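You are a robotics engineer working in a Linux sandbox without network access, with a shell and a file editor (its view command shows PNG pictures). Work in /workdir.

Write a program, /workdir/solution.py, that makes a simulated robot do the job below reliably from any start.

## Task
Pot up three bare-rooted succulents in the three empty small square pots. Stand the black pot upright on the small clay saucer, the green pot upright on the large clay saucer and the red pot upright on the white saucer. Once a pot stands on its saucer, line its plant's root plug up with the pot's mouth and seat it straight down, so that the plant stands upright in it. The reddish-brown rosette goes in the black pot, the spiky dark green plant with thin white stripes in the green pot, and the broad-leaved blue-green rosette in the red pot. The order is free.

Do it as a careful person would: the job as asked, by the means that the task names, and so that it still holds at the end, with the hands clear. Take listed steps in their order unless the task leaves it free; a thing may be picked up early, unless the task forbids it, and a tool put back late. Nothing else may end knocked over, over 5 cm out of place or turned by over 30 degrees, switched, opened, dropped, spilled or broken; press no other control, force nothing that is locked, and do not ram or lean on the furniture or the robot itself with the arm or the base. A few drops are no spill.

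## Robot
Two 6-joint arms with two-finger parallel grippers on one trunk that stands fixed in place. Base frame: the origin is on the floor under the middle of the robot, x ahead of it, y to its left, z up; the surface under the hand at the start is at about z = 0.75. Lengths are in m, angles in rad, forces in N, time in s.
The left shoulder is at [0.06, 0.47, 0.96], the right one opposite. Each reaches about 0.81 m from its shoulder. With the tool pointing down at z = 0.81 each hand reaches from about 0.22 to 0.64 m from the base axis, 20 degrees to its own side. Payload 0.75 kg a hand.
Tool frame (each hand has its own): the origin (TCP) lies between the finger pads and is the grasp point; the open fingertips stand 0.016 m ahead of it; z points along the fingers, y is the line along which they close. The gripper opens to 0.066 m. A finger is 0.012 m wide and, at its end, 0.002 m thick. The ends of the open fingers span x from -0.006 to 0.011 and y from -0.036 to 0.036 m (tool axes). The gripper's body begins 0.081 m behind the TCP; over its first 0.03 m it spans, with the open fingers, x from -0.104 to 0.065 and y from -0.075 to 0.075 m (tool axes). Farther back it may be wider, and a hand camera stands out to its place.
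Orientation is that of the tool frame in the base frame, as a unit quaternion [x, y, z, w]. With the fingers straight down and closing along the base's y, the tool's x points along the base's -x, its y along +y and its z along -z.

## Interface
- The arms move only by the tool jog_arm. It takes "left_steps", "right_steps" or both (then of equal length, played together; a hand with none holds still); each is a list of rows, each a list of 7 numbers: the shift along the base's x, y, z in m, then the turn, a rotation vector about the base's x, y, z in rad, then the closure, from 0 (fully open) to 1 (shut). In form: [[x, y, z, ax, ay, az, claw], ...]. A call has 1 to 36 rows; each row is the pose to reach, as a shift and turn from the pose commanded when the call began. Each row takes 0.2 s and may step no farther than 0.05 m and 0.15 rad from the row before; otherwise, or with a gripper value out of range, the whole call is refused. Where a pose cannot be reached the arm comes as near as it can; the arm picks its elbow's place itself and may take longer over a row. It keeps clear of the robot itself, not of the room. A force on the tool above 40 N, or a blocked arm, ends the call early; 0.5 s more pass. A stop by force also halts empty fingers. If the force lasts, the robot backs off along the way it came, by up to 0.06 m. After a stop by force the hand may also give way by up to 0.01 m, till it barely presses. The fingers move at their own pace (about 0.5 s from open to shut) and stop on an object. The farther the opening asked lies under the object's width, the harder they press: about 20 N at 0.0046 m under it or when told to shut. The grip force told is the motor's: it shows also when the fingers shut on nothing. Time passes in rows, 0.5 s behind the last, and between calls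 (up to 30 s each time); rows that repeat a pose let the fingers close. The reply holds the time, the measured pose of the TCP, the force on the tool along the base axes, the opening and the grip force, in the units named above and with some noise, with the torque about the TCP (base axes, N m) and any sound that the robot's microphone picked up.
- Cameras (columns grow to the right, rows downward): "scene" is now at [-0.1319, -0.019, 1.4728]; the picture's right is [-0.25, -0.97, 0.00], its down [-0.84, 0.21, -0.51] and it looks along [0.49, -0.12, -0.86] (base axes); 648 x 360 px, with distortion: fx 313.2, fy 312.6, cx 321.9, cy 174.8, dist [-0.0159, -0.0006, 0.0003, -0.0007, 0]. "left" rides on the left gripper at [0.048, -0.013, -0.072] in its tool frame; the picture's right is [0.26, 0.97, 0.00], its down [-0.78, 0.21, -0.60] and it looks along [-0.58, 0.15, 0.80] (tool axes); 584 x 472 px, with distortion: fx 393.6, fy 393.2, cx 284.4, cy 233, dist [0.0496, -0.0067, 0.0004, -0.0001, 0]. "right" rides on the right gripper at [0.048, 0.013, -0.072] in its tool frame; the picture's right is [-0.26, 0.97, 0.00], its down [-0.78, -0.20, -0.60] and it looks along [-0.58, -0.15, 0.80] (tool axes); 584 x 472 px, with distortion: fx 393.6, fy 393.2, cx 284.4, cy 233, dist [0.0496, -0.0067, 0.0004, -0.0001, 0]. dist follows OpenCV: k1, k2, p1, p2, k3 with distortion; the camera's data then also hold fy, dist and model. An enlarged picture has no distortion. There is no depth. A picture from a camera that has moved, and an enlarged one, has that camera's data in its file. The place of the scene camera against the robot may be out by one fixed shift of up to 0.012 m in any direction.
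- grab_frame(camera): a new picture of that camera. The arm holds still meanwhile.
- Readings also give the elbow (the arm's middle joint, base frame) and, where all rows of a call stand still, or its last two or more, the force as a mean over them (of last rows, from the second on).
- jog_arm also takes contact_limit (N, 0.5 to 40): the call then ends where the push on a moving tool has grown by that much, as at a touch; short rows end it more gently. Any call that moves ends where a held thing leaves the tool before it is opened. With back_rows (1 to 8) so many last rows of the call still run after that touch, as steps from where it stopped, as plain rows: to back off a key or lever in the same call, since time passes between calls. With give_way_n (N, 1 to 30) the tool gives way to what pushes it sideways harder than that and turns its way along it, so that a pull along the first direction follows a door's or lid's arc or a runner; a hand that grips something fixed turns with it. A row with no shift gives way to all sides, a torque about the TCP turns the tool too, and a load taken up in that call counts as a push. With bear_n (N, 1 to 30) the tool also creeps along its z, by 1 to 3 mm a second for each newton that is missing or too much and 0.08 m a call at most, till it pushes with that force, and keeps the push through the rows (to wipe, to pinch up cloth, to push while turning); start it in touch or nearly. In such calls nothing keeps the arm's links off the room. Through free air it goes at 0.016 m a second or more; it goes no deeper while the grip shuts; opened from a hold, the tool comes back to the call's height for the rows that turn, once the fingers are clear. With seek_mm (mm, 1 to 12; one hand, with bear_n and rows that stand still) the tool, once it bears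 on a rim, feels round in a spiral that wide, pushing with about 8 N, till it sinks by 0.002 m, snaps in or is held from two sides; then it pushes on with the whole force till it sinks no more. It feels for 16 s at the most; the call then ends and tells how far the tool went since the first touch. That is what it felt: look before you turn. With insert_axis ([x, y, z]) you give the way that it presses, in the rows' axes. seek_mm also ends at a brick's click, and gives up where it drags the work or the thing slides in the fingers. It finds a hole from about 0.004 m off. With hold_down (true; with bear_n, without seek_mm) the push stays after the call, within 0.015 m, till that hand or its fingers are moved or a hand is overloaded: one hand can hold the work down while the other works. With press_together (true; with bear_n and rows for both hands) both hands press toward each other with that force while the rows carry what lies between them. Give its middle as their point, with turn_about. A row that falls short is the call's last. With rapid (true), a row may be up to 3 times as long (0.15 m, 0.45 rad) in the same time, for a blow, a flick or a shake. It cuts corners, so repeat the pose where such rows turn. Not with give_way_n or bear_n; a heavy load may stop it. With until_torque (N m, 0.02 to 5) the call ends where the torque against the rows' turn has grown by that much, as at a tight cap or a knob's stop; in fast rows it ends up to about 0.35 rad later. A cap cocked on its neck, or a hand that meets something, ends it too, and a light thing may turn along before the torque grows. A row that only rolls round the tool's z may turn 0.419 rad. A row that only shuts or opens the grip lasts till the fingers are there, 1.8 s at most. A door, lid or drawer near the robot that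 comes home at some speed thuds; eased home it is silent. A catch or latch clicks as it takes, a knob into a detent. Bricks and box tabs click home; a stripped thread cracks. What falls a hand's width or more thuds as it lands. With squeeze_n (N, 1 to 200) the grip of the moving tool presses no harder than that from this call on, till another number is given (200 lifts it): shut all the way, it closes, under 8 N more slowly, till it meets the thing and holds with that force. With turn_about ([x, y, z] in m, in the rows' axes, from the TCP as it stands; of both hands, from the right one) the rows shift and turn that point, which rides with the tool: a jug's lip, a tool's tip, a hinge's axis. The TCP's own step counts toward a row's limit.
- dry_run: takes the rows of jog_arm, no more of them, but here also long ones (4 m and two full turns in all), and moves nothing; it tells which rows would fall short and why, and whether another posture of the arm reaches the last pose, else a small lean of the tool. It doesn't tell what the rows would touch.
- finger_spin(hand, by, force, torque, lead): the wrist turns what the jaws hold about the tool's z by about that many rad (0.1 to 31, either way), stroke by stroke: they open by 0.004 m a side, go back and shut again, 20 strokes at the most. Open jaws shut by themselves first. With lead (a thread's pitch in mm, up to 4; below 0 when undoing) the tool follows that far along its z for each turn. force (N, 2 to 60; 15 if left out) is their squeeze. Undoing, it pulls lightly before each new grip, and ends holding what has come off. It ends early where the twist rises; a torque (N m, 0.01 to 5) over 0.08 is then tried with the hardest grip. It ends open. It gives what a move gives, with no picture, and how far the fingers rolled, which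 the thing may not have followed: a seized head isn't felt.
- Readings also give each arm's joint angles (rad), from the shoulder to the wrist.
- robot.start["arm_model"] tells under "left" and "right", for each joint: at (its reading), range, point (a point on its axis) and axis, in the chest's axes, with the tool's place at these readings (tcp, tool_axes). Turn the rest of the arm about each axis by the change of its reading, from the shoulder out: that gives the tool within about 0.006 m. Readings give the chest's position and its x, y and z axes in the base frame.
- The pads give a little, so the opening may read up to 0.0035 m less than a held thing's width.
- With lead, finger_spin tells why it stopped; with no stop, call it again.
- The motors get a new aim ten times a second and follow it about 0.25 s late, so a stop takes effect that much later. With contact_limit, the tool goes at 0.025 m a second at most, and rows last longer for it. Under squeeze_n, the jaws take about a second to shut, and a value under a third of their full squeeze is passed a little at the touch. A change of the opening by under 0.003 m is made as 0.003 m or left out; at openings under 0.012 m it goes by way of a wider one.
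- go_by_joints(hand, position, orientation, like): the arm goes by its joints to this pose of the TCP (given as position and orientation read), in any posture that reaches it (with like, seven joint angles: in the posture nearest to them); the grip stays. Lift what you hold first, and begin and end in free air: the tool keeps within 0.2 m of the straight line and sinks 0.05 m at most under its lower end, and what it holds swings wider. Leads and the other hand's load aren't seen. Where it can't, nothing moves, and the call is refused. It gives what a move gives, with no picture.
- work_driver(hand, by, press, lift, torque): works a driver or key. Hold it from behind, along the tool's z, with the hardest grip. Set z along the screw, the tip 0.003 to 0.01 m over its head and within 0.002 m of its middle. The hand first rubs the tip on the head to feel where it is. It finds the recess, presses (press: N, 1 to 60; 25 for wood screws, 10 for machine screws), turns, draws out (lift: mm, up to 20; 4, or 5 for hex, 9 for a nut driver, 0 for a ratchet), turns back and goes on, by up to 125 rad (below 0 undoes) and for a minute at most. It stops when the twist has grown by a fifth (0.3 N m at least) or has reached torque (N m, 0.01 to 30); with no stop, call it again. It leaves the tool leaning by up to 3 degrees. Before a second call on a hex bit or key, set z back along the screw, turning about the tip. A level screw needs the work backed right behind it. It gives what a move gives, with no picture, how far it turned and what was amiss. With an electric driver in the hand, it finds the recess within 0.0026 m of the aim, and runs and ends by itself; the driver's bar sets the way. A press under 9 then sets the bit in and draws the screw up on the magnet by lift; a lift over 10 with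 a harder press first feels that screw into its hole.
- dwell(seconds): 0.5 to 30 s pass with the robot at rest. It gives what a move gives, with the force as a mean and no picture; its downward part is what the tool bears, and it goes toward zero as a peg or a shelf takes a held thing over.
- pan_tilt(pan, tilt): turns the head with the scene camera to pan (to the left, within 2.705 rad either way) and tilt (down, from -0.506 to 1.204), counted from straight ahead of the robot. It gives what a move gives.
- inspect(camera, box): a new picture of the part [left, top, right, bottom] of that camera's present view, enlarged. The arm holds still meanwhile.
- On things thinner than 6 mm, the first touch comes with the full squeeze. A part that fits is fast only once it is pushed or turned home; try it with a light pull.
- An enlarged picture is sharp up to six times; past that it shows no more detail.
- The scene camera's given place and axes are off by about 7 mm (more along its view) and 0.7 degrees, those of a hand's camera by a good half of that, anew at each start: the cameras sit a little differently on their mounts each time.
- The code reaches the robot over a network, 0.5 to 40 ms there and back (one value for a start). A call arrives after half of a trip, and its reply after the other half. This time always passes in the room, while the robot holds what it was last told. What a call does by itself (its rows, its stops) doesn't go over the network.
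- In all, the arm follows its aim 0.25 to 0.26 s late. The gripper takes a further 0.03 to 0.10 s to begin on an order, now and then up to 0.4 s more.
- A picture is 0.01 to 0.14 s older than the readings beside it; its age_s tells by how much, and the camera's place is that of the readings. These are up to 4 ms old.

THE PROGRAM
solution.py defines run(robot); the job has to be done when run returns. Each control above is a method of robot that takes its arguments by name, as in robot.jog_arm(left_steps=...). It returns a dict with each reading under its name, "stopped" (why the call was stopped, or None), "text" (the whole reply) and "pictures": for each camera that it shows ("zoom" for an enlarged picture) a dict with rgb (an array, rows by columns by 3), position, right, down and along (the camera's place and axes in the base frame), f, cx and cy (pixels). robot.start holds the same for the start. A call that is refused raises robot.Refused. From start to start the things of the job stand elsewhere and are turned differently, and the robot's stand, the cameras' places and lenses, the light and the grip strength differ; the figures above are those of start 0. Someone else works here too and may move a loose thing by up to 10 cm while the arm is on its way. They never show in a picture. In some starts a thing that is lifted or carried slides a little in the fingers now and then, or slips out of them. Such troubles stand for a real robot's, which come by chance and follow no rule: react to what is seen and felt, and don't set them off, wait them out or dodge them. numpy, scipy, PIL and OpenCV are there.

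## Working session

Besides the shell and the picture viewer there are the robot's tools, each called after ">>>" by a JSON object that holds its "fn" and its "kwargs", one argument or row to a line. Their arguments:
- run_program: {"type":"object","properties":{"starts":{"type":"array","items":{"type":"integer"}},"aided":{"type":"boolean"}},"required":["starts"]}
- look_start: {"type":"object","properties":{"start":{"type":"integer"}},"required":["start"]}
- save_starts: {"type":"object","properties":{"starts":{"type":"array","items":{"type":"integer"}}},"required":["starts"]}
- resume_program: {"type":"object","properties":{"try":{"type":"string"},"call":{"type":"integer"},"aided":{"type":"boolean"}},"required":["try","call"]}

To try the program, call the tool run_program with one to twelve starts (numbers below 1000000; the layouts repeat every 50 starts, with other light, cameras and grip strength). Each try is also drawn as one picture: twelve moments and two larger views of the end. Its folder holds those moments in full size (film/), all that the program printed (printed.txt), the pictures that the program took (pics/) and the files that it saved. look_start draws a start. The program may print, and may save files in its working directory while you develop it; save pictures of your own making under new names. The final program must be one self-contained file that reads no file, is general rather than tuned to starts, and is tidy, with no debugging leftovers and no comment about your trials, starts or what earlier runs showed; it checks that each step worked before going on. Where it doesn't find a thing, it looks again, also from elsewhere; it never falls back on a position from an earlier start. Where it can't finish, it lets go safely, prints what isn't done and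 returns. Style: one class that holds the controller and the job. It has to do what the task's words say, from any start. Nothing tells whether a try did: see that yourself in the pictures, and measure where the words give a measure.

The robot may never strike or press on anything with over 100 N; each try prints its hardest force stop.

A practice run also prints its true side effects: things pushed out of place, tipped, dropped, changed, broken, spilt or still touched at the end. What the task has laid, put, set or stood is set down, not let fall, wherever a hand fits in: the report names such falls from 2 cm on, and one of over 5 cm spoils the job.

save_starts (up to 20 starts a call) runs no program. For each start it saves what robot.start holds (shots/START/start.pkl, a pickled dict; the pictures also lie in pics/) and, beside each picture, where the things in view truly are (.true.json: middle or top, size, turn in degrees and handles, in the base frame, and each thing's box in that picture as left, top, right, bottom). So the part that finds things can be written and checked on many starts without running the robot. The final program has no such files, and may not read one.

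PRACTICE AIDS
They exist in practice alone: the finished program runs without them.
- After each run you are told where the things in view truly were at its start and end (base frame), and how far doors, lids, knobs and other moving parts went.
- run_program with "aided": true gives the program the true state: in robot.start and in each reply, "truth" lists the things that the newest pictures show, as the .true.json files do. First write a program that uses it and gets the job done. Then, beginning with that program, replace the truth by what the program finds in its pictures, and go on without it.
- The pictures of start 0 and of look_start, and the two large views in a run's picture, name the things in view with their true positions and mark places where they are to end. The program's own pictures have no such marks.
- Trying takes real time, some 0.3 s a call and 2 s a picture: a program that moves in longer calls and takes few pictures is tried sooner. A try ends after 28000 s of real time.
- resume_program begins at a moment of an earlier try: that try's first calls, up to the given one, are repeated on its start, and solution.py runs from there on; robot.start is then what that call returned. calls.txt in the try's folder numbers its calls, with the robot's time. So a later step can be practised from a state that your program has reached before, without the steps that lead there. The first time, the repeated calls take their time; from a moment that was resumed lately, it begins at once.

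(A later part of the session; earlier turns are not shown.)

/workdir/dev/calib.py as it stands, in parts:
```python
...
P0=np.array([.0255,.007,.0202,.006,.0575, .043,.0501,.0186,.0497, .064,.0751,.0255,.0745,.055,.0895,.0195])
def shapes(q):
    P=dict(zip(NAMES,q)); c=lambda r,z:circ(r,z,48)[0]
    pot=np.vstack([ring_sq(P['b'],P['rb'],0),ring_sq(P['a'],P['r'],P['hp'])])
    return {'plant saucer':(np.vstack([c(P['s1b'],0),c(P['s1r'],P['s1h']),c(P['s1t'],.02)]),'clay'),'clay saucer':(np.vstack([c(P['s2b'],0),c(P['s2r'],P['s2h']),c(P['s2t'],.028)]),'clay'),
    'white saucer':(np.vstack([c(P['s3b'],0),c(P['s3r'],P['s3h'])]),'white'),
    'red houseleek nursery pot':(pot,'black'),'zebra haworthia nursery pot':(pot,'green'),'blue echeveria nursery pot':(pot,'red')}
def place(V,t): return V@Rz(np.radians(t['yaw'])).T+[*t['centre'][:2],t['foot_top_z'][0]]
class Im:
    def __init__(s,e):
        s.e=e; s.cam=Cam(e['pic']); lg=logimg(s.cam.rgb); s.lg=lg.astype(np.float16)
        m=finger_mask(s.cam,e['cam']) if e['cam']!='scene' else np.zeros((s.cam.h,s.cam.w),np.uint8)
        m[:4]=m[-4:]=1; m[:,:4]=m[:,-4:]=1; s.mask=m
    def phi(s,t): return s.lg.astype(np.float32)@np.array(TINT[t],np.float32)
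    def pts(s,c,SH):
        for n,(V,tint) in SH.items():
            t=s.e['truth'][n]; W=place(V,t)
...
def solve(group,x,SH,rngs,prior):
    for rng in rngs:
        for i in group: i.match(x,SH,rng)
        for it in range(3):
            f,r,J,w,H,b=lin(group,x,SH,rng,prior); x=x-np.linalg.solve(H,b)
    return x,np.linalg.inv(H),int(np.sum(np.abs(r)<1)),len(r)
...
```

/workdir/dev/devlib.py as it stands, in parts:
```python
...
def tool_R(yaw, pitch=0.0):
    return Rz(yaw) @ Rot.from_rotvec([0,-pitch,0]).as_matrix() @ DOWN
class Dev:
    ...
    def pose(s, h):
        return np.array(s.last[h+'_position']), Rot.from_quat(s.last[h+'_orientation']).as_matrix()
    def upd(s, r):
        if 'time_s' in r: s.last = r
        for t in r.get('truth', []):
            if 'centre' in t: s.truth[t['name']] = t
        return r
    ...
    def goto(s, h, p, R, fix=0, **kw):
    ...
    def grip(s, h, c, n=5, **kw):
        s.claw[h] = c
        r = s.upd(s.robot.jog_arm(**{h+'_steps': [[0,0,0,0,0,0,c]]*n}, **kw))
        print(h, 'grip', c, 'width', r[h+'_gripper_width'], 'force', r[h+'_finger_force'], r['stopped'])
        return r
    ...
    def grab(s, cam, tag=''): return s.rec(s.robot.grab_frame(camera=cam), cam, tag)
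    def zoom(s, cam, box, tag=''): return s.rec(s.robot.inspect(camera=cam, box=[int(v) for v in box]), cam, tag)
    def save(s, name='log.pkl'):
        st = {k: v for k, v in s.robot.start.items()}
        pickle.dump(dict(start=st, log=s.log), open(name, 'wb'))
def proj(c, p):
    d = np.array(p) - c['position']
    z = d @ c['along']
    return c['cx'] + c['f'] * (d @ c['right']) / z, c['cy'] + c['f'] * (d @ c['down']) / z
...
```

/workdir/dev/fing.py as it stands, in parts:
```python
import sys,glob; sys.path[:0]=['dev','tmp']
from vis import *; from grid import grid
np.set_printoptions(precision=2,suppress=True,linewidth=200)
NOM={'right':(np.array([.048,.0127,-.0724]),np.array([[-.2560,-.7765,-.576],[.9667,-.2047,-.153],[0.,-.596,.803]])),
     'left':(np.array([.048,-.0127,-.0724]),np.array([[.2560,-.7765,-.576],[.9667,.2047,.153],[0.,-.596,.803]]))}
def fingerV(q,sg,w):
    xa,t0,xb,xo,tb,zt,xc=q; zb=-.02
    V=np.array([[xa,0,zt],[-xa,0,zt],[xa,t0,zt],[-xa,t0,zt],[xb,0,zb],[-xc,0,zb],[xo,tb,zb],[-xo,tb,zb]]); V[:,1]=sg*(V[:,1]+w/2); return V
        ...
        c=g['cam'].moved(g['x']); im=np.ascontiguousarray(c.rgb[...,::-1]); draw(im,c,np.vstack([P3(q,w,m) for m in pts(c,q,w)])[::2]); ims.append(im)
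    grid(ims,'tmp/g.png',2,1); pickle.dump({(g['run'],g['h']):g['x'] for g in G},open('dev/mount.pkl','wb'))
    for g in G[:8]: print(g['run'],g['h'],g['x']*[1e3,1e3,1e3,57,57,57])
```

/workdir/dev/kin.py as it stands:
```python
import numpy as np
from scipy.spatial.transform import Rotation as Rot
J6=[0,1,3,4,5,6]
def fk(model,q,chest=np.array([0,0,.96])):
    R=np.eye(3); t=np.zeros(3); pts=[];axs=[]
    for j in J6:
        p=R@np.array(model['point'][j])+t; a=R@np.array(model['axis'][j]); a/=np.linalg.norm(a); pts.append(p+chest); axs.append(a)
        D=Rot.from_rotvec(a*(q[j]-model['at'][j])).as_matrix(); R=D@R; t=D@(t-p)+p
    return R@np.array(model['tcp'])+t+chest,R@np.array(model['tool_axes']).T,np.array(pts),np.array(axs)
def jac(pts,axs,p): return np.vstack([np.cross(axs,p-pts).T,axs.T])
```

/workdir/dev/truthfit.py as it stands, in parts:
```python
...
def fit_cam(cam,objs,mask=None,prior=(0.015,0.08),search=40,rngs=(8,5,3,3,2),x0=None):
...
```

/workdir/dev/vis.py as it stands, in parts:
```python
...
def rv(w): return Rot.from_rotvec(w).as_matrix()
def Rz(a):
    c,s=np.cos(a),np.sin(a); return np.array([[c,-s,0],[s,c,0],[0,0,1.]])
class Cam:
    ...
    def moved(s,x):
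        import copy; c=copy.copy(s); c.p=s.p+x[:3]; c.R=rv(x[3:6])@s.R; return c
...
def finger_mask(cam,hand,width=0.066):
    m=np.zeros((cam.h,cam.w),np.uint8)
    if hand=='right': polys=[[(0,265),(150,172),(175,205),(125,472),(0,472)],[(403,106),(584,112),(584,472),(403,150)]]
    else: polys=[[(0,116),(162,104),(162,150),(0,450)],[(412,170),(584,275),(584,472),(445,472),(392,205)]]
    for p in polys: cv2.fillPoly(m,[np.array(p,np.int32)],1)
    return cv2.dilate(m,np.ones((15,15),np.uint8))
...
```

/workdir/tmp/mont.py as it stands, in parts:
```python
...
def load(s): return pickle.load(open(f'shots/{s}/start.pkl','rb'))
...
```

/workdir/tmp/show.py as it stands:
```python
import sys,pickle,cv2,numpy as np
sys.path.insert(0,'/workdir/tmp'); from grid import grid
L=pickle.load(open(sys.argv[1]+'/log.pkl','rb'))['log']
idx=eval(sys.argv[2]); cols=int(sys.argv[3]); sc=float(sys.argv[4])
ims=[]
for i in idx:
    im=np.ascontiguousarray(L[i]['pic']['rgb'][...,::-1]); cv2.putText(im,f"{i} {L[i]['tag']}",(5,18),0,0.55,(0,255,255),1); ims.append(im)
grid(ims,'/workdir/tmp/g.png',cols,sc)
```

```bash
cd /workdir; grep -n -i "stop" runs/007_start5/calls.txt | head; python3 - <<'E'
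import pickle
st,out=pickle.load(open('/workdir/runs/007_start5/lag.pkl','rb'))
for i,(h,tag,(p,R),r) in enumerate(out):
    if r['stopped']: print(i,h,r[h+'_position'],r[h+'_joint angles'],out[i-1][3][h+'_joint angles'])
E
cat > dev/e4.py <<'E'
def run(robot):
    d = Dev(robot)
    d.goto('left', [0.36, 0.12, 0.95], tool_R(-np.pi/2, 0.9))
    d.goto('right', [0.36, -0.16, 0.92], tool_R(0.0))
    d.grab('left', 'side')
    d.upd(robot.pan_tilt(pan=-0.2, tilt=0.8))
    cam = d.grab('scene')
    c = proj(cam, [0.36, -0.16, 0.98]); d.zoom('scene', [c[0]-108, c[1]-60, c[0]+108, c[1]+60], 'rear')
    d.goto('right', [0.36, -0.16, 0.92], tool_R(np.pi/2))
    d.zoom('scene', [c[0]-108, c[1]-60, c[0]+108, c[1]+60], 'side')
    d.grab('left', 'front')
    r = robot.dry_run(right_steps=[[0.2,0.2,-0.1,0,0,0,0]]); print(r['text'], list(r))
    d.save()
E
cat dev/devlib.py dev/e4.py > solution.py
```

```text
21 right [0.454, -0.057, 0.9058] [0.799, 0.906, 0.0, 0.642, 0.03, 1.604, 0.387] [0.792, 1.047, 0.0, 0.276, 0.002, 1.833, 0.389]
30 right [0.4729, -0.066, 0.9044] [0.771, 0.986, 0.0, 0.492, 0.007, 1.684, 0.374] [0.771, 1.005, 0.0, 0.447, -0.003, 1.698, 0.353]
58 left [0.4577, 0.0571, 0.9182] [0.82, 0.911, 0.0, 0.592, -0.044, 1.639, 0.422] [0.826, 0.986, 0.0, 0.44, -0.044, 1.723, 0.433]
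```

>>> {"fn": "run_program", "kwargs": {
  "starts": [3],
  "aided": true
}}

```text
start 3: the program ran to its end; ended at 9 s after 10 calls; force stops 0; side effects: none; picture: runs/008_start3/film.png
truly, at the start (base frame, m): red houseleek nursery pot middle [0.344, 0.185, 0.779], turned 22.0 degrees; pot saucer top [0.445, 0.278, 0.758], turned 5.0 degrees; zebra haworthia nursery pot middle [0.394, -0.206, 0.779], turned 105.0 degrees; clay saucer top [0.474, -0.06, 0.758], turned 175.0 degrees; blue echeveria nursery pot middle [0.322, -0.401, 0.779], turned -15.0 degrees; saucer top [0.481, -0.386, 0.754], turned 96.0 degrees; red houseleek middle [0.312, 0.316, 0.793], turned 85.0 degrees; pot spare top [0.344, 0.185, 0.753], turned 22.0 degrees; zebra haworthia middle [0.305, 0.013, 0.803], turned -176.0 degrees; pot spare top [0.394, -0.206, 0.753], turned 105.0 degrees; blue echeveria middle [0.304, -0.179, 0.797], turned -67.0 degrees; pot red top [0.322, -0.401, 0.753], turned -15.0 degrees; clay saucer middle [0.474, -0.06, 0.764], turned 175.0 degrees; white saucer middle [0.481, -0.386, 0.761], turned 96.0 degrees; plant saucer middle [0.445, 0.278, 0.76], turned 5.0 degrees; metal scoop middle [0.595, 0.25, 0.771], turned 82.0 degrees
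truly, at the end (base frame, m): red houseleek nursery pot middle [0.344, 0.185, 0.779], turned 22.0 degrees; pot saucer top [0.445, 0.278, 0.758], turned 5.0 degrees; zebra haworthia nursery pot middle [0.394, -0.206, 0.779], turned 105.0 degrees; clay saucer top [0.474, -0.06, 0.758], turned 175.0 degrees; blue echeveria nursery pot middle [0.322, -0.401, 0.779], turned -15.0 degrees; saucer top [0.481, -0.386, 0.754], turned 96.0 degrees; red houseleek middle [0.312, 0.316, 0.793], turned 85.0 degrees; pot spare top [0.344, 0.185, 0.753], turned 22.0 degrees; zebra haworthia middle [0.305, 0.013, 0.803], turned -176.0 degrees; pot spare top [0.394, -0.206, 0.753], turned 105.0 degrees; blue echeveria middle [0.304, -0.179, 0.797], turned -67.0 degrees; pot red top [0.322, -0.401, 0.753], turned -15.0 degrees; clay saucer middle [0.474, -0.06, 0.764], turned 175.0 degrees; plant saucer middle [0.445, 0.278, 0.76], turned 5.0 degrees; white saucer middle [0.481, -0.386, 0.761], turned 96.0 degrees; metal scoop middle [0.595, 0.25, 0.771], turned 82.0 degrees
left goto [0.36 0.12 0.95] err mm [-0.7  0.7 10.9] deg [-0.1  0.5 -0.9] F [0.9, -2.8, 4.8]
right goto [ 0.36 -0.16  0.92] err mm [ 0.9 -3.2  7.3] deg [ 0.2 -0.3 -0.1] F [1.2, 2.0, 5.6]
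right goto [ 0.36 -0.16  0.92] err mm [-3.2 -1.7  2.8] deg [0.4 1.4 0.2] F [-10.2, -10.0, -1.4]
right hand would fall short: row 1 (row 1: joint 2 at its end (1 is at the shoulder); short by 0.124 m and 0.0 rad; no clear posture reaches the last pose from here) ['stopped', 'text', 'right hand would fall short', 'truth', 'pictures']
```

```bash
cd /workdir; python3 tmp/show.py runs/008_start3 "[0,4,2,3]" 2 1
```

```text
(no output)
```

View /workdir/tmp/g.png

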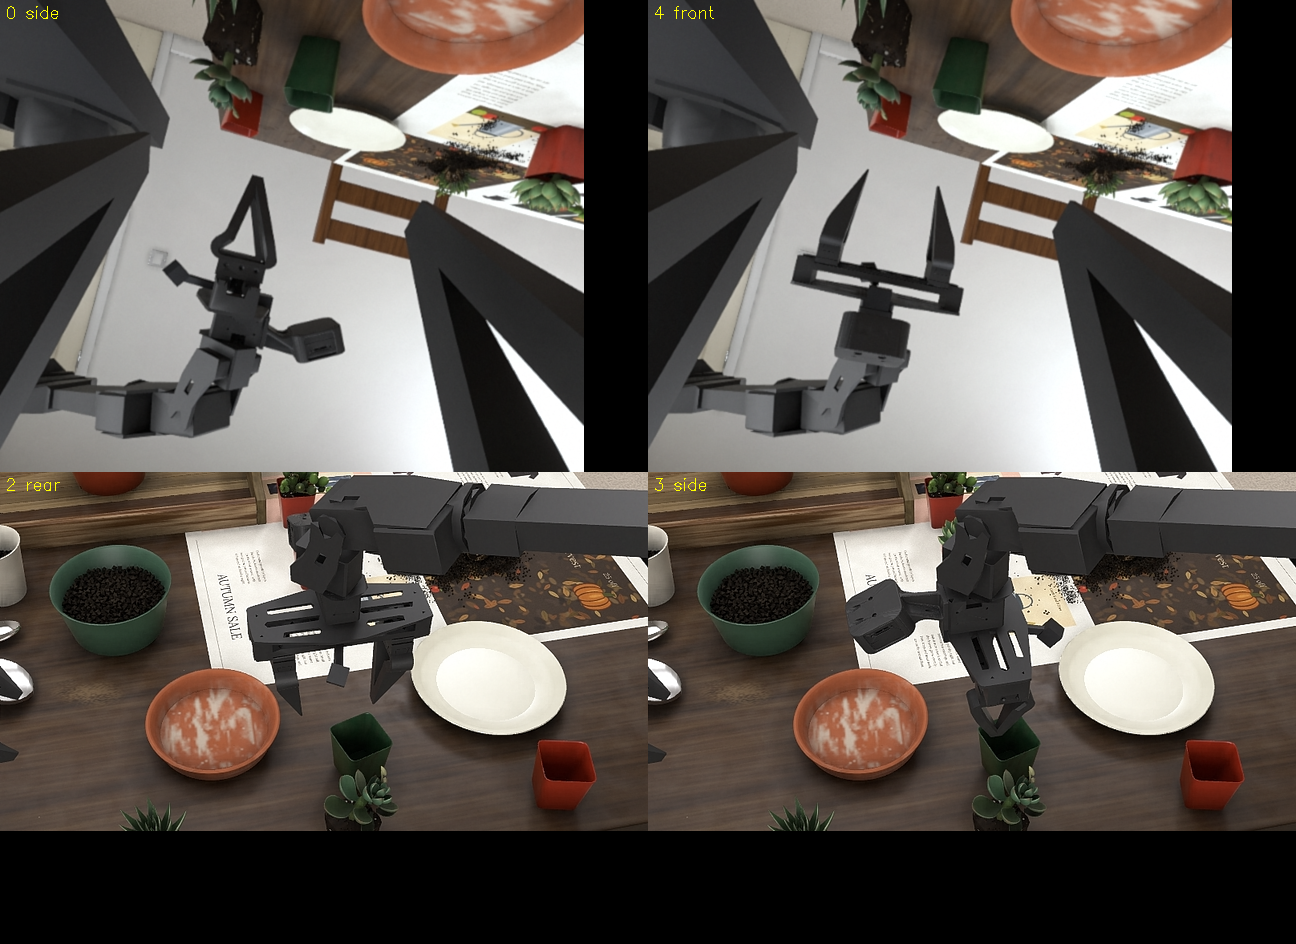

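```bash
cd /workdir; cat > dev/arm.py <<'E'
PLAY = np.array([.003, .016, .011, .003, .006, .006])
def log(R): return Rot.from_matrix(R).as_rotvec()
class Ctl(Dev):
    def __init__(s, robot):
        super().__init__(robot)
        s.model = robot.start['arm_model']; s.bias = {h: np.zeros(6) for h in s.model}; s.play = {h: PLAY.copy() for h in s.model}
        s.err = {h: (np.zeros(3), np.eye(3)) for h in s.model}; s.moves = []
    def fk(s, h, q):
        z = np.zeros(7); z[J6] = q; return fk(s.model[h], z)
    def ik(s, h, p, R, q):
        q = np.array(q, float)
        for i in range(30):
            p0, R0, pts, axs = s.fk(h, q); e = np.r_[p-p0, log(R @ R0.T)]
            if np.abs(e).max() < 1e-5: break
            J = jac(pts, axs, p0); dq = np.linalg.solve(J.T @ J + 1e-5*np.eye(6), J.T @ e); q += dq/max(1, np.abs(dq).max()/.3)
        return q
    def q(s, h): return s.ik(h, *s.pose(h), np.array(s.last[h+'_joint angles'])[J6])
    def move(s, h, p, R, speed=.025, hold=1, learn=True, **kw):
        p0, R0 = s.pose(h); q0 = s.q(h); pc, Rc = s.cmd[h]; lag = s.ik(h, pc, Rc, q0) - q0; w = log(R @ R0.T)
        n = int(np.clip(np.ceil(1.57*max(np.linalg.norm(p-p0)/speed, np.linalg.norm(w)/.1)), 2, 32)); rows = []; q = q0; sign = np.zeros(6); ref = q0.copy()
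        for t in (1-np.cos(np.pi*np.arange(1, n+1)/n))/2:
            q = s.ik(h, p0+t*(p-p0), rv(t*w) @ R0, q); go = np.abs(q-ref) > .0007; sign[go] = np.sign(q-ref)[go]; ref[go] = q[go]
            want = s.bias[h] + sign*s.play[h]; lag = np.where(sign != 0, want, np.clip(lag, s.bias[h]-s.play[h], s.bias[h]+s.play[h]))
            pp, RR, *_ = s.fk(h, q+lag); rows.append([*map(float, pp-pc), *map(float, log(RR @ Rc.T)), s.claw[h]])
        r = s.upd(s.robot.jog_arm(**{h+'_steps': rows + rows[-1:]*hold}, **kw))
        if r['stopped']: print('STOP', r['stopped']); s.cmd[h] = s.pose(h); return r
        s.cmd[h] = (pp, RR); q1 = s.q(h); e = q - q1
        s.moves.append((h, q-q0, e, sign, lag))
        if learn: s.bias[h] += e*.7; s.play[h] = np.clip(s.play[h] + .3*e*sign, .3*PLAY, 2*PLAY)
        return r
    def true(s, h):
        p, R = s.pose(h); return p + s.err[h][0], s.err[h][1] @ R
    def go(s, h, p, R, tol=.001, tries=3, **kw):
        pr, Rr = p - s.err[h][0], s.err[h][1].T @ R; es = []
        for i in range(tries):
            r = s.move(h, pr, Rr, **kw); e = s.pose(h)[0] - pr; es.append(np.round(e*1e3, 1).tolist())
            if np.linalg.norm(e) < tol or r['stopped']: break
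        print(h, 'go', np.round(p, 3), es, np.round(np.degrees(log(s.pose(h)[1] @ Rr.T)), 1), s.last[h+'_wrist_force'])
        return r
    def look(s, h, tag=''):
        cam = Cam(s.grab(h, tag)); p, R = s.pose(h)
        O = [(place(V, s.truth[n]), t) for n, (V, t) in SHAPES.items() if s.truth[n]['tilt'] < 2]
        x, C, a, b = fit_cam(cam, O, finger_mask(cam, h)); c = cam.moved(x)
        Rt = c.R @ NOM[h][1].T; pt = c.p - Rt @ (NOM[h][0] + s.mount[h]); s.err[h] = (pt-p, Rt @ R.T)
        print('   look', a, b, np.round((pt-p)*1e3, 1), np.round(np.degrees(log(Rt @ R.T)), 1))
OFF = {'red houseleek': (-.0015, .0015), 'zebra haworthia': (-.002, .0006), 'blue echeveria': (-.0024, .0043)}
def plug(t): return np.r_[t['centre'][:2], .75] + Rz(np.radians(t['yaw'])) @ [*OFF[t['name']], 0]
E
cat > dev/build.py <<'E'
import sys,re,pickle
src=open('dev/devlib.py').read()+open('dev/vis.py').read()+open('dev/kin.py').read()+open('dev/truthfit.py').read().replace('from vis import *','').replace('def shapes','def shapes0')
c=open('dev/calib.py').read(); src+=c[c.index('NAMES='):c.index('class Im')]+f"SHAPES=shapes(np.array({pickle.load(open('dev/calib.pkl','rb'))['q'].round(5).tolist()}))\n"
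c=open('dev/fing.py').read(); src+=c[c.index('NOM='):c.index('def fingerV')]+"NOM={h:(p,Rot.from_matrix(R).as_matrix()) for h,(p,R) in NOM.items()}\n"
m=pickle.load(open('dev/mount.pkl','rb')); src+="MOUNT="+repr({(int(k[0].split('start')[1]),k[1]):v[:3].round(5).tolist() for k,v in m.items()})+"\n"
src+=open('dev/arm.py').read()+open(sys.argv[1]).read()
open('solution.py','w').write(src)
E
cat > dev/e5.py <<'E'
def run(robot):
    d = Ctl(robot); d.mount = {h: np.array(MOUNT[3, h]) for h in ('left', 'right')}
    for h, sg in (('left', -1), ('right', 1)): d.go(h, np.array([0.33, -0.44*sg, 1.03]), tool_R(0.1*sg), tries=1)
    d.upd(robot.pan_tilt(pan=0.0, tilt=0.93)); sc = d.grab('scene')
    for h, n in (('left', 'red houseleek'), ('left', 'zebra haworthia'), ('right', 'blue echeveria')):
        for k in range(2):
            t = d.truth[n]; c = plug(t); sg = 1 if h == 'right' else -1
            az = np.arctan2(c[1]+.47*sg, c[0]-.06); y0 = np.radians(t['yaw']) + k*np.pi/2; yaw = az*.5 + (y0-az*.5+np.pi/2) % np.pi - np.pi/2
            R = tool_R(yaw, 0.15); print('==', n, k, np.degrees(yaw), t)
            d.go(h, c+[0, 0, .15], R, tries=1); d.look(h, n); d.go(h, c+[0, 0, .135], R); 
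            d.go(h, c+[0, 0, .036+.016], R, speed=.012, tries=1); d.grab(h, 'down')
            u = proj(sc, c+[0, 0, .06]); box = [u[0]-54, u[1]-30, u[0]+54, u[1]+30]
            print(d.truth[n])
            d.grip(h, 1, n=8, squeeze_n=6); d.grab(h, 'shut'); d.zoom('scene', box, 'shut'); print(d.truth[n])
            d.go(h, c+[0, 0, .07], R, speed=.012, tries=1); d.grab(h, 'up'); print(d.truth[n], d.last[h+'_gripper_width'])
            d.go(h, c+[0, 0, .052], R, speed=.012, tries=1); d.grip(h, 0); d.go(h, c+[0, 0, .16], R, speed=.012, tries=1); d.grab('scene'); print(d.truth[n])
        d.go(h, np.array([0.33, -0.44*sg, 1.03]), tool_R(0.1*sg), tries=1)
    d.save(); pickle.dump(d.moves, open('moves.pkl', 'wb'))
E
python3 dev/build.py dev/e5.py; python3 -c "import solution"
```

```text
(no output)
```

>>> {"fn": "run_program", "kwargs": {
  "starts": [3],
  "aided": true
}}

```text
start 3: the program ran to its end; ended at 176 s after 99 calls; force stops 2, the hardest at 40 N; side effects: echeveria blue on the floor; picture: runs/009_start3/film.png
truly, at the start (base frame, m): red houseleek nursery pot middle [0.344, 0.185, 0.779], turned 22.0 degrees; pot saucer top [0.445, 0.278, 0.758], turned 5.0 degrees; zebra haworthia nursery pot middle [0.394, -0.206, 0.779], turned 105.0 degrees; clay saucer top [0.474, -0.06, 0.758], turned 175.0 degrees; blue echeveria nursery pot middle [0.322, -0.401, 0.779], turned -15.0 degrees; saucer top [0.481, -0.386, 0.754], turned 96.0 degrees; red houseleek middle [0.312, 0.316, 0.793], turned 85.0 degrees; pot spare top [0.344, 0.185, 0.753], turned 22.0 degrees; zebra haworthia middle [0.305, 0.013, 0.803], turned -176.0 degrees; pot spare top [0.394, -0.206, 0.753], turned 105.0 degrees; blue echeveria middle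 [0.304, -0.179, 0.797], turned -67.0 degrees; pot red top [0.322, -0.401, 0.753], turned -15.0 degrees; clay saucer middle [0.474, -0.06, 0.764], turned 175.0 degrees; white saucer middle [0.481, -0.386, 0.761], turned 96.0 degrees; plant saucer middle [0.445, 0.278, 0.76], turned 5.0 degrees; metal scoop middle [0.595, 0.25, 0.771], turned 82.0 degrees
truly, at the end (base frame, m): red houseleek nursery pot middle [0.344, 0.185, 0.779], turned 22.0 degrees; pot saucer top [0.445, 0.278, 0.758], turned 5.0 degrees; zebra haworthia nursery pot middle [0.394, -0.206, 0.779], turned 105.0 degrees; clay saucer top [0.474, -0.06, 0.758], turned 175.0 degrees; blue echeveria nursery pot middle [0.322, -0.401, 0.779], turned -15.0 degrees; saucer top [0.481, -0.386, 0.754], turned 96.0 degrees; red houseleek middle [0.314, 0.315, 0.793], turned 83.0 degrees; pot spare top [0.344, 0.185, 0.753], turned 22.0 degrees; zebra haworthia middle [0.318, 0.027, 0.803], turned 176.0 degrees; pot spare top [0.394, -0.206, 0.753], turned 105.0 degrees; blue echeveria middle [0.767, -0.05, 0.027], turned -98.0 degrees; pot red top [0.322, -0.401, 0.753], turned -15.0 degrees; white saucer middle [0.481, -0.386, 0.761], turned 96.0 degrees; plant saucer middle [0.445, 0.278, 0.76], turned 5.0 degrees; watering jug middle [0.635, 0.535, 0.822], turned 110.0 degrees; metal scoop middle [0.595, 0.25, 0.771], turned 82.0 degrees
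 0.094], 'yaw': -58.0, 'tilt': 0, 'foot_top_z': [0.75, 0.844]}
right grip 1 width 0.0 force 16.3 None
{'name': 'blue echeveria', 'centre': [0.315, -0.25, 0.797], 'size': [0.07, 0.056, 0.094], 'yaw': -58.0, 'tilt': 0, 'foot_top_z': [0.75, 0.844]}
right go [ 0.307 -0.175  0.82 ] [[-4.3, -4.4, -4.0]] [-1.1  1.2 -0.1] [-0.2, -0.5, -10.1]
{'name': 'blue echeveria', 'centre': [0.315, -0.25, 0.797], 'size': [0.07, 0.056, 0.094], 'yaw': -58.0, 'tilt': 0, 'foot_top_z': [0.75, 0.844]} 0.0
right go [ 0.307 -0.175  0.802] [[-0.3, -0.9, 0.6]] [-0.  -0.1 -0.2] [-0.6, -1.3, 6.5]
right grip 0 width 0.0659 force 0.1 None
right go [ 0.307 -0.175  0.91 ] [[1.2, 1.8, -0.2]] [-0.   0.1  0.1] [0.5, -1.0, -9.1]
{'name': 'blue echeveria', 'centre': [0.315, -0.25, 0.797], 'size': [0.07, 0.056, 0.094], 'yaw': -58.0, 'tilt': 0, 'foot_top_z': [0.75, 0.844]}
== blue echeveria 1 31.999999999999993 {'name': 'blue echeveria', 'centre': [0.315, -0.25, 0.797], 'size': [0.07, 0.056, 0.094], 'yaw': -58.0, 'tilt': 0, 'foot_top_z': [0.75, 0.844]}
right go [ 0.317 -0.246  0.9  ] [[0.6, 3.5, 4.7]] [ 1.9 -1.6  0.7] [8.7, 9.8, -3.0]
   look 152 182 [-2.2 -4.2 -1.6] [-0.9  0.5 -0.3]
right go [ 0.317 -0.246  0.885] [[1.0, 0.4, 2.0], [0.5, -0.9, 0.5], [-0.6, -0.7, -1.9]] [-0.4  0.   0.2] [-2.6, -4.2, 3.5]
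right go [ 0.317 -0.246  0.802] [[3.8, 2.5, 13.2]] [ 1.4 -1.5 -0.1] [-3.4, -5.0, 31.6]
{'name': 'blue echeveria', 'centre': [0.327, -0.233, 0.799], 'size': [0.07, 0.056, 0.094], 'yaw': -68.0, 'tilt': 27, 'foot_top_z': [0.741, 0.857]}
right grip 1 width 0.0659 force 6.3 None
{'name': 'blue echeveria', 'centre': [0.327, -0.232, 0.799], 'size': [0.07, 0.056, 0.094], 'yaw': -68.0, 'tilt': 27, 'foot_top_z': [0.741, 0.857]}
right go [ 0.317 -0.246  0.82 ] [[-3.2, -0.2, -4.8]] [-0.2  0.4  0.4] [-2.5, -2.5, -7.3]
{'name': 'blue echeveria', 'centre': [0.321, -0.234, 0.8], 'size': [0.07, 0.056, 0.094], 'yaw': -59.0, 'tilt': 28, 'foot_top_z': [0.739, 0.861]} 0.0659
STOP stopped in row 3 (right hand): the held thing left the tool; the commanded pose is now the measured one
right go [ 0.317 -0.246  0.802] [[-5.3, -4.0, -12.3]] [-1.5  1.6  0.1] [-4.8, -3.9, -1.3]
right grip 0 width 0.0658 force 0.0 None
right go [ 0.317 -0.246  0.91 ] [[3.5, 2.8, -5.2]] [-0.8  0.  -0.4] [0.3, 1.5, -10.6]
{'name': 'blue echeveria', 'centre': [0.767, -0.05, 0.027], 'size': [0.07, 0.056, 0.094], 'yaw': -98.0, 'tilt': 85, 'foot_top_z': [-0.019, 0.073]}
right go [ 0.33 -0.44  1.03] [[1.0, 2.2, 3.2]] [-0.1 -0.4 -0.5] [-0.4, 0.8, -8.7]
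```

```bash
cd /workdir; cat runs/009_start3/printed.txt | sed "s/'name': //; s/'size': \[[^]]*\], //; s/'box': \[[^]]*\]//; s/'foot_top_z'//; s/'centre'//" | head -120
```

```text
left go [0.33 0.44 1.03] [[-1.0, 1.0, 6.9]] [-1.2  0.3 -0. ] [13.8, -3.3, 4.3]
right go [ 0.33 -0.44  1.03] [[-1.8, -0.4, 1.7]] [ 0.5  0.5 -0.1] [12.0, 3.5, 5.0]
== red houseleek 0 -94.99999999999999 {'red houseleek', : [0.312, 0.316, 0.793], 'yaw': 85.0, 'tilt': 0, : [0.75, 0.836]}
left go [0.31  0.315 0.9  ] [[-7.1, 3.1, 0.0]] [ 0.9  1.8 -0.3] [1.2, 0.2, 6.7]
   look 177 231 [0.2 6.7 2.4] [-0.2  1.8  0.5]
left go [0.31  0.315 0.885] [[-2.5, 0.9, 0.3], [-1.9, 0.3, -1.0], [5.9, -3.1, 4.5]] [-0.5 -1.   0.1] [-10.3, 7.9, 0.8]
left go [0.31  0.315 0.802] [[-6.9, 3.5, 0.5]] [ 0.4  0.8 -0.5] [0.0, 1.4, 7.2]
{'red houseleek', : [0.312, 0.316, 0.793], 'yaw': 85.0, 'tilt': 0, : [0.75, 0.836]}
left grip 1 width 0.0477 force 5.8 None
{'red houseleek', : [0.305, 0.317, 0.793], 'yaw': 83.0, 'tilt': 1, : [0.75, 0.837]}
left go [0.31  0.315 0.82 ] [[-1.1, 0.4, 1.3]] [ 0.2  0.4 -0.2] [-2.3, 0.0, -12.4]
{'red houseleek', : [0.31, 0.315, 0.812], 'yaw': 83.0, 'tilt': 1, : [0.769, 0.856]} 0.0477
left go [0.31  0.315 0.802] [[1.0, -0.9, -0.1]] [-0.4 -0.3  0.2] [3.3, -2.7, 10.5]
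left grip 0 width 0.0656 force 0.0 None
left go [0.31  0.315 0.91 ] [[2.9, -1.3, -0.8]] [-0.3 -0.2  0.3] [0.9, -2.1, -10.1]
{'red houseleek', : [0.312, 0.314, 0.793], 'yaw': 84.0, 'tilt': 0, : [0.75, 0.836]}
== red houseleek 1 -5.999999999999945 {'red houseleek', : [0.312, 0.314, 0.793], 'yaw': 84.0, 'tilt': 0, : [0.75, 0.836]}
left go [0.31  0.313 0.9  ] [[-1.8, -1.9, -1.9]] [-0.8 -1.  -0.9] [-7.8, 7.7, -1.2]
   look 128 131 [-1.8  3.5  1.4] [0.7 1.6 0.2]
left go [0.31  0.313 0.885] [[-0.3, -2.2, -1.9], [0.5, 0.6, 0.6]] [0.1 0.  0.1] [-10.5, 7.2, -2.0]
left go [0.31  0.313 0.802] [[-2.8, -0.3, 1.2]] [-0.3  0.2 -0. ] [3.6, -0.7, 7.4]
{'red houseleek', : [0.312, 0.314, 0.793], 'yaw': 84.0, 'tilt': 0, : [0.75, 0.836]}
left grip 1 width 0.045 force 4.8 None
{'red houseleek', : [0.312, 0.313, 0.793], 'yaw': 83.0, 'tilt': 0, : [0.75, 0.836]}
left go [0.31  0.313 0.82 ] [[1.1, -0.7, 4.7]] [-0.9 -0.6 -0.4] [-2.6, 0.6, -12.4]
{'red houseleek', : [0.317, 0.312, 0.816], 'yaw': 83.0, 'tilt': 1, : [0.772, 0.86]} 0.0448
left go [0.31  0.313 0.802] [[-2.1, 1.8, -1.1]] [0.1 0.3 0.2] [-1.5, 3.5, 11.0]
left grip 0 width 0.0656 force 0.1 None
left go [0.31  0.313 0.91 ] [[5.6, -0.6, 2.6]] [ 0.4 -0.8  0.6] [-0.3, -1.1, -10.1]
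{'red houseleek', : [0.314, 0.315, 0.793], 'yaw': 83.0, 'tilt': 0, : [0.75, 0.836]}
left go [0.33 0.44 1.03] [[6.3, 1.1, -4.5]] [0.3 1.2 0.8] [-10.6, 0.4, -7.5]
== zebra haworthia 0 4.000000000000005 {'zebra haworthia', : [0.305, 0.013, 0.803], 'yaw': -176.0, 'tilt': 0, : [0.75, 0.856]}
left go [0.307 0.013 0.9  ] [[-3.2, 0.2, -4.7]] [ 0.1 -1.8  0.6] [-9.6, 20.4, -1.8]
   look 96 96 [-1.8  3.1 -3.8] [ 1.1 -0.   0.8]
left go [0.307 0.013 0.885] [[-2.0, -1.0, -0.5], [0.2, -0.4, -0.3]] [ 0.  -0.2 -0.3] [-5.5, 9.4, -0.5]
left go [0.307 0.013 0.802] [[-0.2, 3.9, -4.6]] [-0.1 -0.1 -0. ] [-2.1, 2.0, 5.7]
{'zebra haworthia', : [0.305, 0.013, 0.803], 'yaw': -176.0, 'tilt': 0, : [0.75, 0.856]}
left grip 1 width 0.0443 force 5.5 None
{'zebra haworthia', : [0.306, 0.018, 0.803], 'yaw': -176.0, 'tilt': 0, : [0.75, 0.857]}
left go [0.307 0.013 0.82 ] [[-1.3, 0.7, -6.3]] [0.9 0.4 0.4] [-0.8, 2.7, -9.5]
{'zebra haworthia', : [0.304, 0.014, 0.821], 'yaw': -176.0, 'tilt': 4, : [0.765, 0.876]} 0.0418
left go [0.307 0.013 0.802] [[0.0, -1.4, 3.3]] [-0.1 -0.2 -0.2] [1.8, -5.0, 5.9]
left grip 0 width 0.0658 force 0.0 None
left go [0.307 0.013 0.91 ] [[0.1, -1.0, 1.8]] [-0.3 -0.2 -0.1] [-1.9, 1.1, -9.8]
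{'zebra haworthia', : [0.306, 0.025, 0.803], 'yaw': 179.0, 'tilt': 0, : [0.75, 0.856]}
== zebra haworthia 1 -90.99999999999996 {'zebra haworthia', : [0.306, 0.025, 0.803], 'yaw': 179.0, 'tilt': 0, : [0.75, 0.856]}
left go [0.308 0.024 0.9  ] [[0.6, -0.5, -0.3]] [ 0.4  2.3 -0.4] [-0.6, 0.1, 3.5]
   look 183 221 [0.5 6.4 2. ] [0.7 1.6 0.8]
left go [0.308 0.024 0.885] [[0.8, -0.1, 4.0], [-0.2, -0.3, -0.1]] [-0.3 -0.   0.2] [3.3, -5.7, 6.3]
STOP stopped in row 10 (left hand): the force on the tool passed its limit at 40 N (the readings are from after the stop); the commanded pose is now the measured one
left go [0.308 0.024 0.802] [[-9.2, -24.7, 66.1]] [-6.6 -0.6  0.4] [-2.8, 3.1, 0.2]
{'zebra haworthia', : [0.301, 0.011, 0.807], 'yaw': -178.0, 'tilt': 15, : [0.745, 0.869]}
left grip 1 width 0.0598 force 4.8 None
{'zebra haworthia', : [0.303, 0.011, 0.807], 'yaw': -178.0, 'tilt': 15, : [0.745, 0.868]}
left go [0.308 0.024 0.82 ] [[-6.0, -24.3, 47.8]] [-5.8 -2.7  0.5] [-14.0, 8.0, 34.6]
{'zebra haworthia', : [0.308, 0.012, 0.807], 'yaw': -178.0, 'tilt': 16, : [0.744, 0.869]} 0.06
STOP stopped in row 5 (left hand): the force on the tool passed its limit at 40 N (the readings are from after the stop); the commanded pose is now the measured one
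left go [0.308 0.024 0.802] [[-6.5, -29.1, 65.8]] [-7.2 -2.9  0.9] [-2.5, 2.6, 0.6]
left grip 0 width 0.0658 force 0.1 None
left go [0.308 0.024 0.91 ] [[11.6, 12.1, -25.6]] [ 3.4 -0.4 -0.1] [-1.9, 2.6, -8.6]
{'zebra haworthia', : [0.318, 0.027, 0.803], 'yaw': 176.0, 'tilt': 0, : [0.75, 0.856]}
left go [0.33 0.44 1.03] [[3.1, -1.9, 6.8]] [ 1.4 -0.  -0.5] [1.1, -1.6, -9.7]
== blue echeveria 0 113.0 {'blue echeveria', : [0.304, -0.179, 0.797], 'yaw': -67.0, 'tilt': 0, : [0.75, 0.844]}
right go [ 0.307 -0.175  0.9  ] [[0.6, 1.2, -1.4]] [-0.1  0.8  0.6] [-8.8, -9.7, 0.0]
   look 81 96 [ 3.2 -6.6 -2.9] [-0.4  1.1 -0.2]
right go [ 0.307 -0.175  0.885] [[-2.6, -1.7, -0.7], [-0.0, 0.4, 0.0]] [-0.1 -0.   0.1] [-8.6, -9.9, 0.2]
right go [ 0.307 -0.175  0.802] [[-0.0, 0.2, 1.8]] [ 0.  -0.   0.2] [1.0, 2.1, 5.7]
{'blue echeveria', : [0.315, -0.25, 0.797], 'yaw': -58.0, 'tilt': 0, : [0.75, 0.844]}
right grip 1 width 0.0 force 16.3 None
{'blue echeveria', : [0.315, -0.25, 0.797], 'yaw': -58.0, 'tilt': 0, : [0.75, 0.844]}
right go [ 0.307 -0.175  0.82 ] [[-4.3, -4.4, -4.0]] [-1.1  1.2 -0.1] [-0.2, -0.5, -10.1]
{'blue echeveria', : [0.315, -0.25, 0.797], 'yaw': -58.0, 'tilt': 0, : [0.75, 0.844]} 0.0
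right go [ 0.307 -0.175  0.802] [[-0.3, -0.9, 0.6]] [-0.  -0.1 -0.2] [-0.6, -1.3, 6.5]
right grip 0 width 0.0659 force 0.1 None
right go [ 0.307 -0.175  0.91 ] [[1.2, 1.8, -0.2]] [-0.   0.1  0.1] [0.5, -1.0, -9.1]
{'blue echeveria', : [0.315, -0.25, 0.797], 'yaw': -58.0, 'tilt': 0, : [0.75, 0.844]}
== blue echeveria 1 31.999999999999993 {'blue echeveria', : [0.315, -0.25, 0.797], 'yaw': -58.0, 'tilt': 0, : [0.75, 0.844]}
right go [ 0.317 -0.246  0.9  ] [[0.6, 3.5, 4.7]] [ 1.9 -1.6  0.7] [8.7, 9.8, -3.0]
   look 152 182 [-2.2 -4.2 -1.6] [-0.9  0.5 -0.3]
right go [ 0.317 -0.246  0.885] [[1.0, 0.4, 2.0], [0.5, -0.9, 0.5], [-0.6, -0.7, -1.9]] [-0.4  0.   0.2] [-2.6, -4.2, 3.5]
right go [ 0.317 -0.246  0.802] [[3.8, 2.5, 13.2]] [ 1.4 -1.5 -0.1] [-3.4, -5.0, 31.6]
{'blue echeveria', : [0.327, -0.233, 0.799], 'yaw': -68.0, 'tilt': 27, : [0.741, 0.857]}
right grip 1 width 0.0659 force 6.3 None
{'blue echeveria', : [0.327, -0.232, 0.799], 'yaw': -68.0, 'tilt': 27, : [0.741, 0.857]}
right go [ 0.317 -0.246  0.82 ] [[-3.2, -0.2, -4.8]] [-0.2  0.4  0.4] [-2.5, -2.5, -7.3]
{'blue echeveria', : [0.321, -0.234, 0.8], 'yaw': -59.0, 'tilt': 28, : [0.739, 0.861]} 0.0659
STOP stopped in row 3 (right hand): the held thing left the tool; the commanded pose is now the measured one
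right go [ 0.317 -0.246  0.802] [[-5.3, -4.0, -12.3]] [-1.5  1.6  0.1] [-4.8, -3.9, -1.3]
right grip 0 width 0.0658 force 0.0 None
right go [ 0.317 -0.246  0.91 ] [[3.5, 2.8, -5.2]] [-0.8  0.  -0.4] [0.3, 1.5, -10.6]
{'blue echeveria', : [0.767, -0.05, 0.027], 'yaw': -98.0, 'tilt': 85, : [-0.019, 0.073]}
right go [ 0.33 -0.44  1.03] [[1.0, 2.2, 3.2]] [-0.1 -0.4 -0.5] [-0.4, 0.8, -8.7]
```

```bash
cd /workdir; ls; ls dev runs tmp; wc -l dev/*.py
```

```text
dev
pics
runs
shots
solution.py
start0
tmp
dev:
arm.py
armfit.py
build.py
calib.pkl
calib.py
devlib.py
e1.py
e2.py
e3.py
e4.py
e5.py
fing.py
kin.py
mount.pkl
plugfit.py
rows.pkl
truthfit.py
views.pkl
views.py
vis.py

runs:
003_start0
004_start0
005_start0
006_start0
006_start1
006_start10
006_start11
006_start2
006_start3
006_start4
006_start5
006_start6
006_start7
006_start8
006_start9
007_start0
007_start5
008_start3
009_start3

tmp:
g.png
g1.png
grid.py
m0.png
m12.png
m18.png
m6.png
mont.py
p0.png
p1.png
p2.png
show.py
t1.py
t2.py
t3.py
t4.py
t5.py
   47 dev/arm.py
   34 dev/armfit.py
    7 dev/build.py
   72 dev/calib.py
   60 dev/devlib.py
   20 dev/e1.py
   25 dev/e2.py
   14 dev/e3.py
   13 dev/e4.py
   18 dev/e5.py
   51 dev/fing.py
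   10 dev/kin.py
   26 dev/plugfit.py
   45 dev/truthfit.py
   33 dev/views.py
   68 dev/vis.py
  543 total
```

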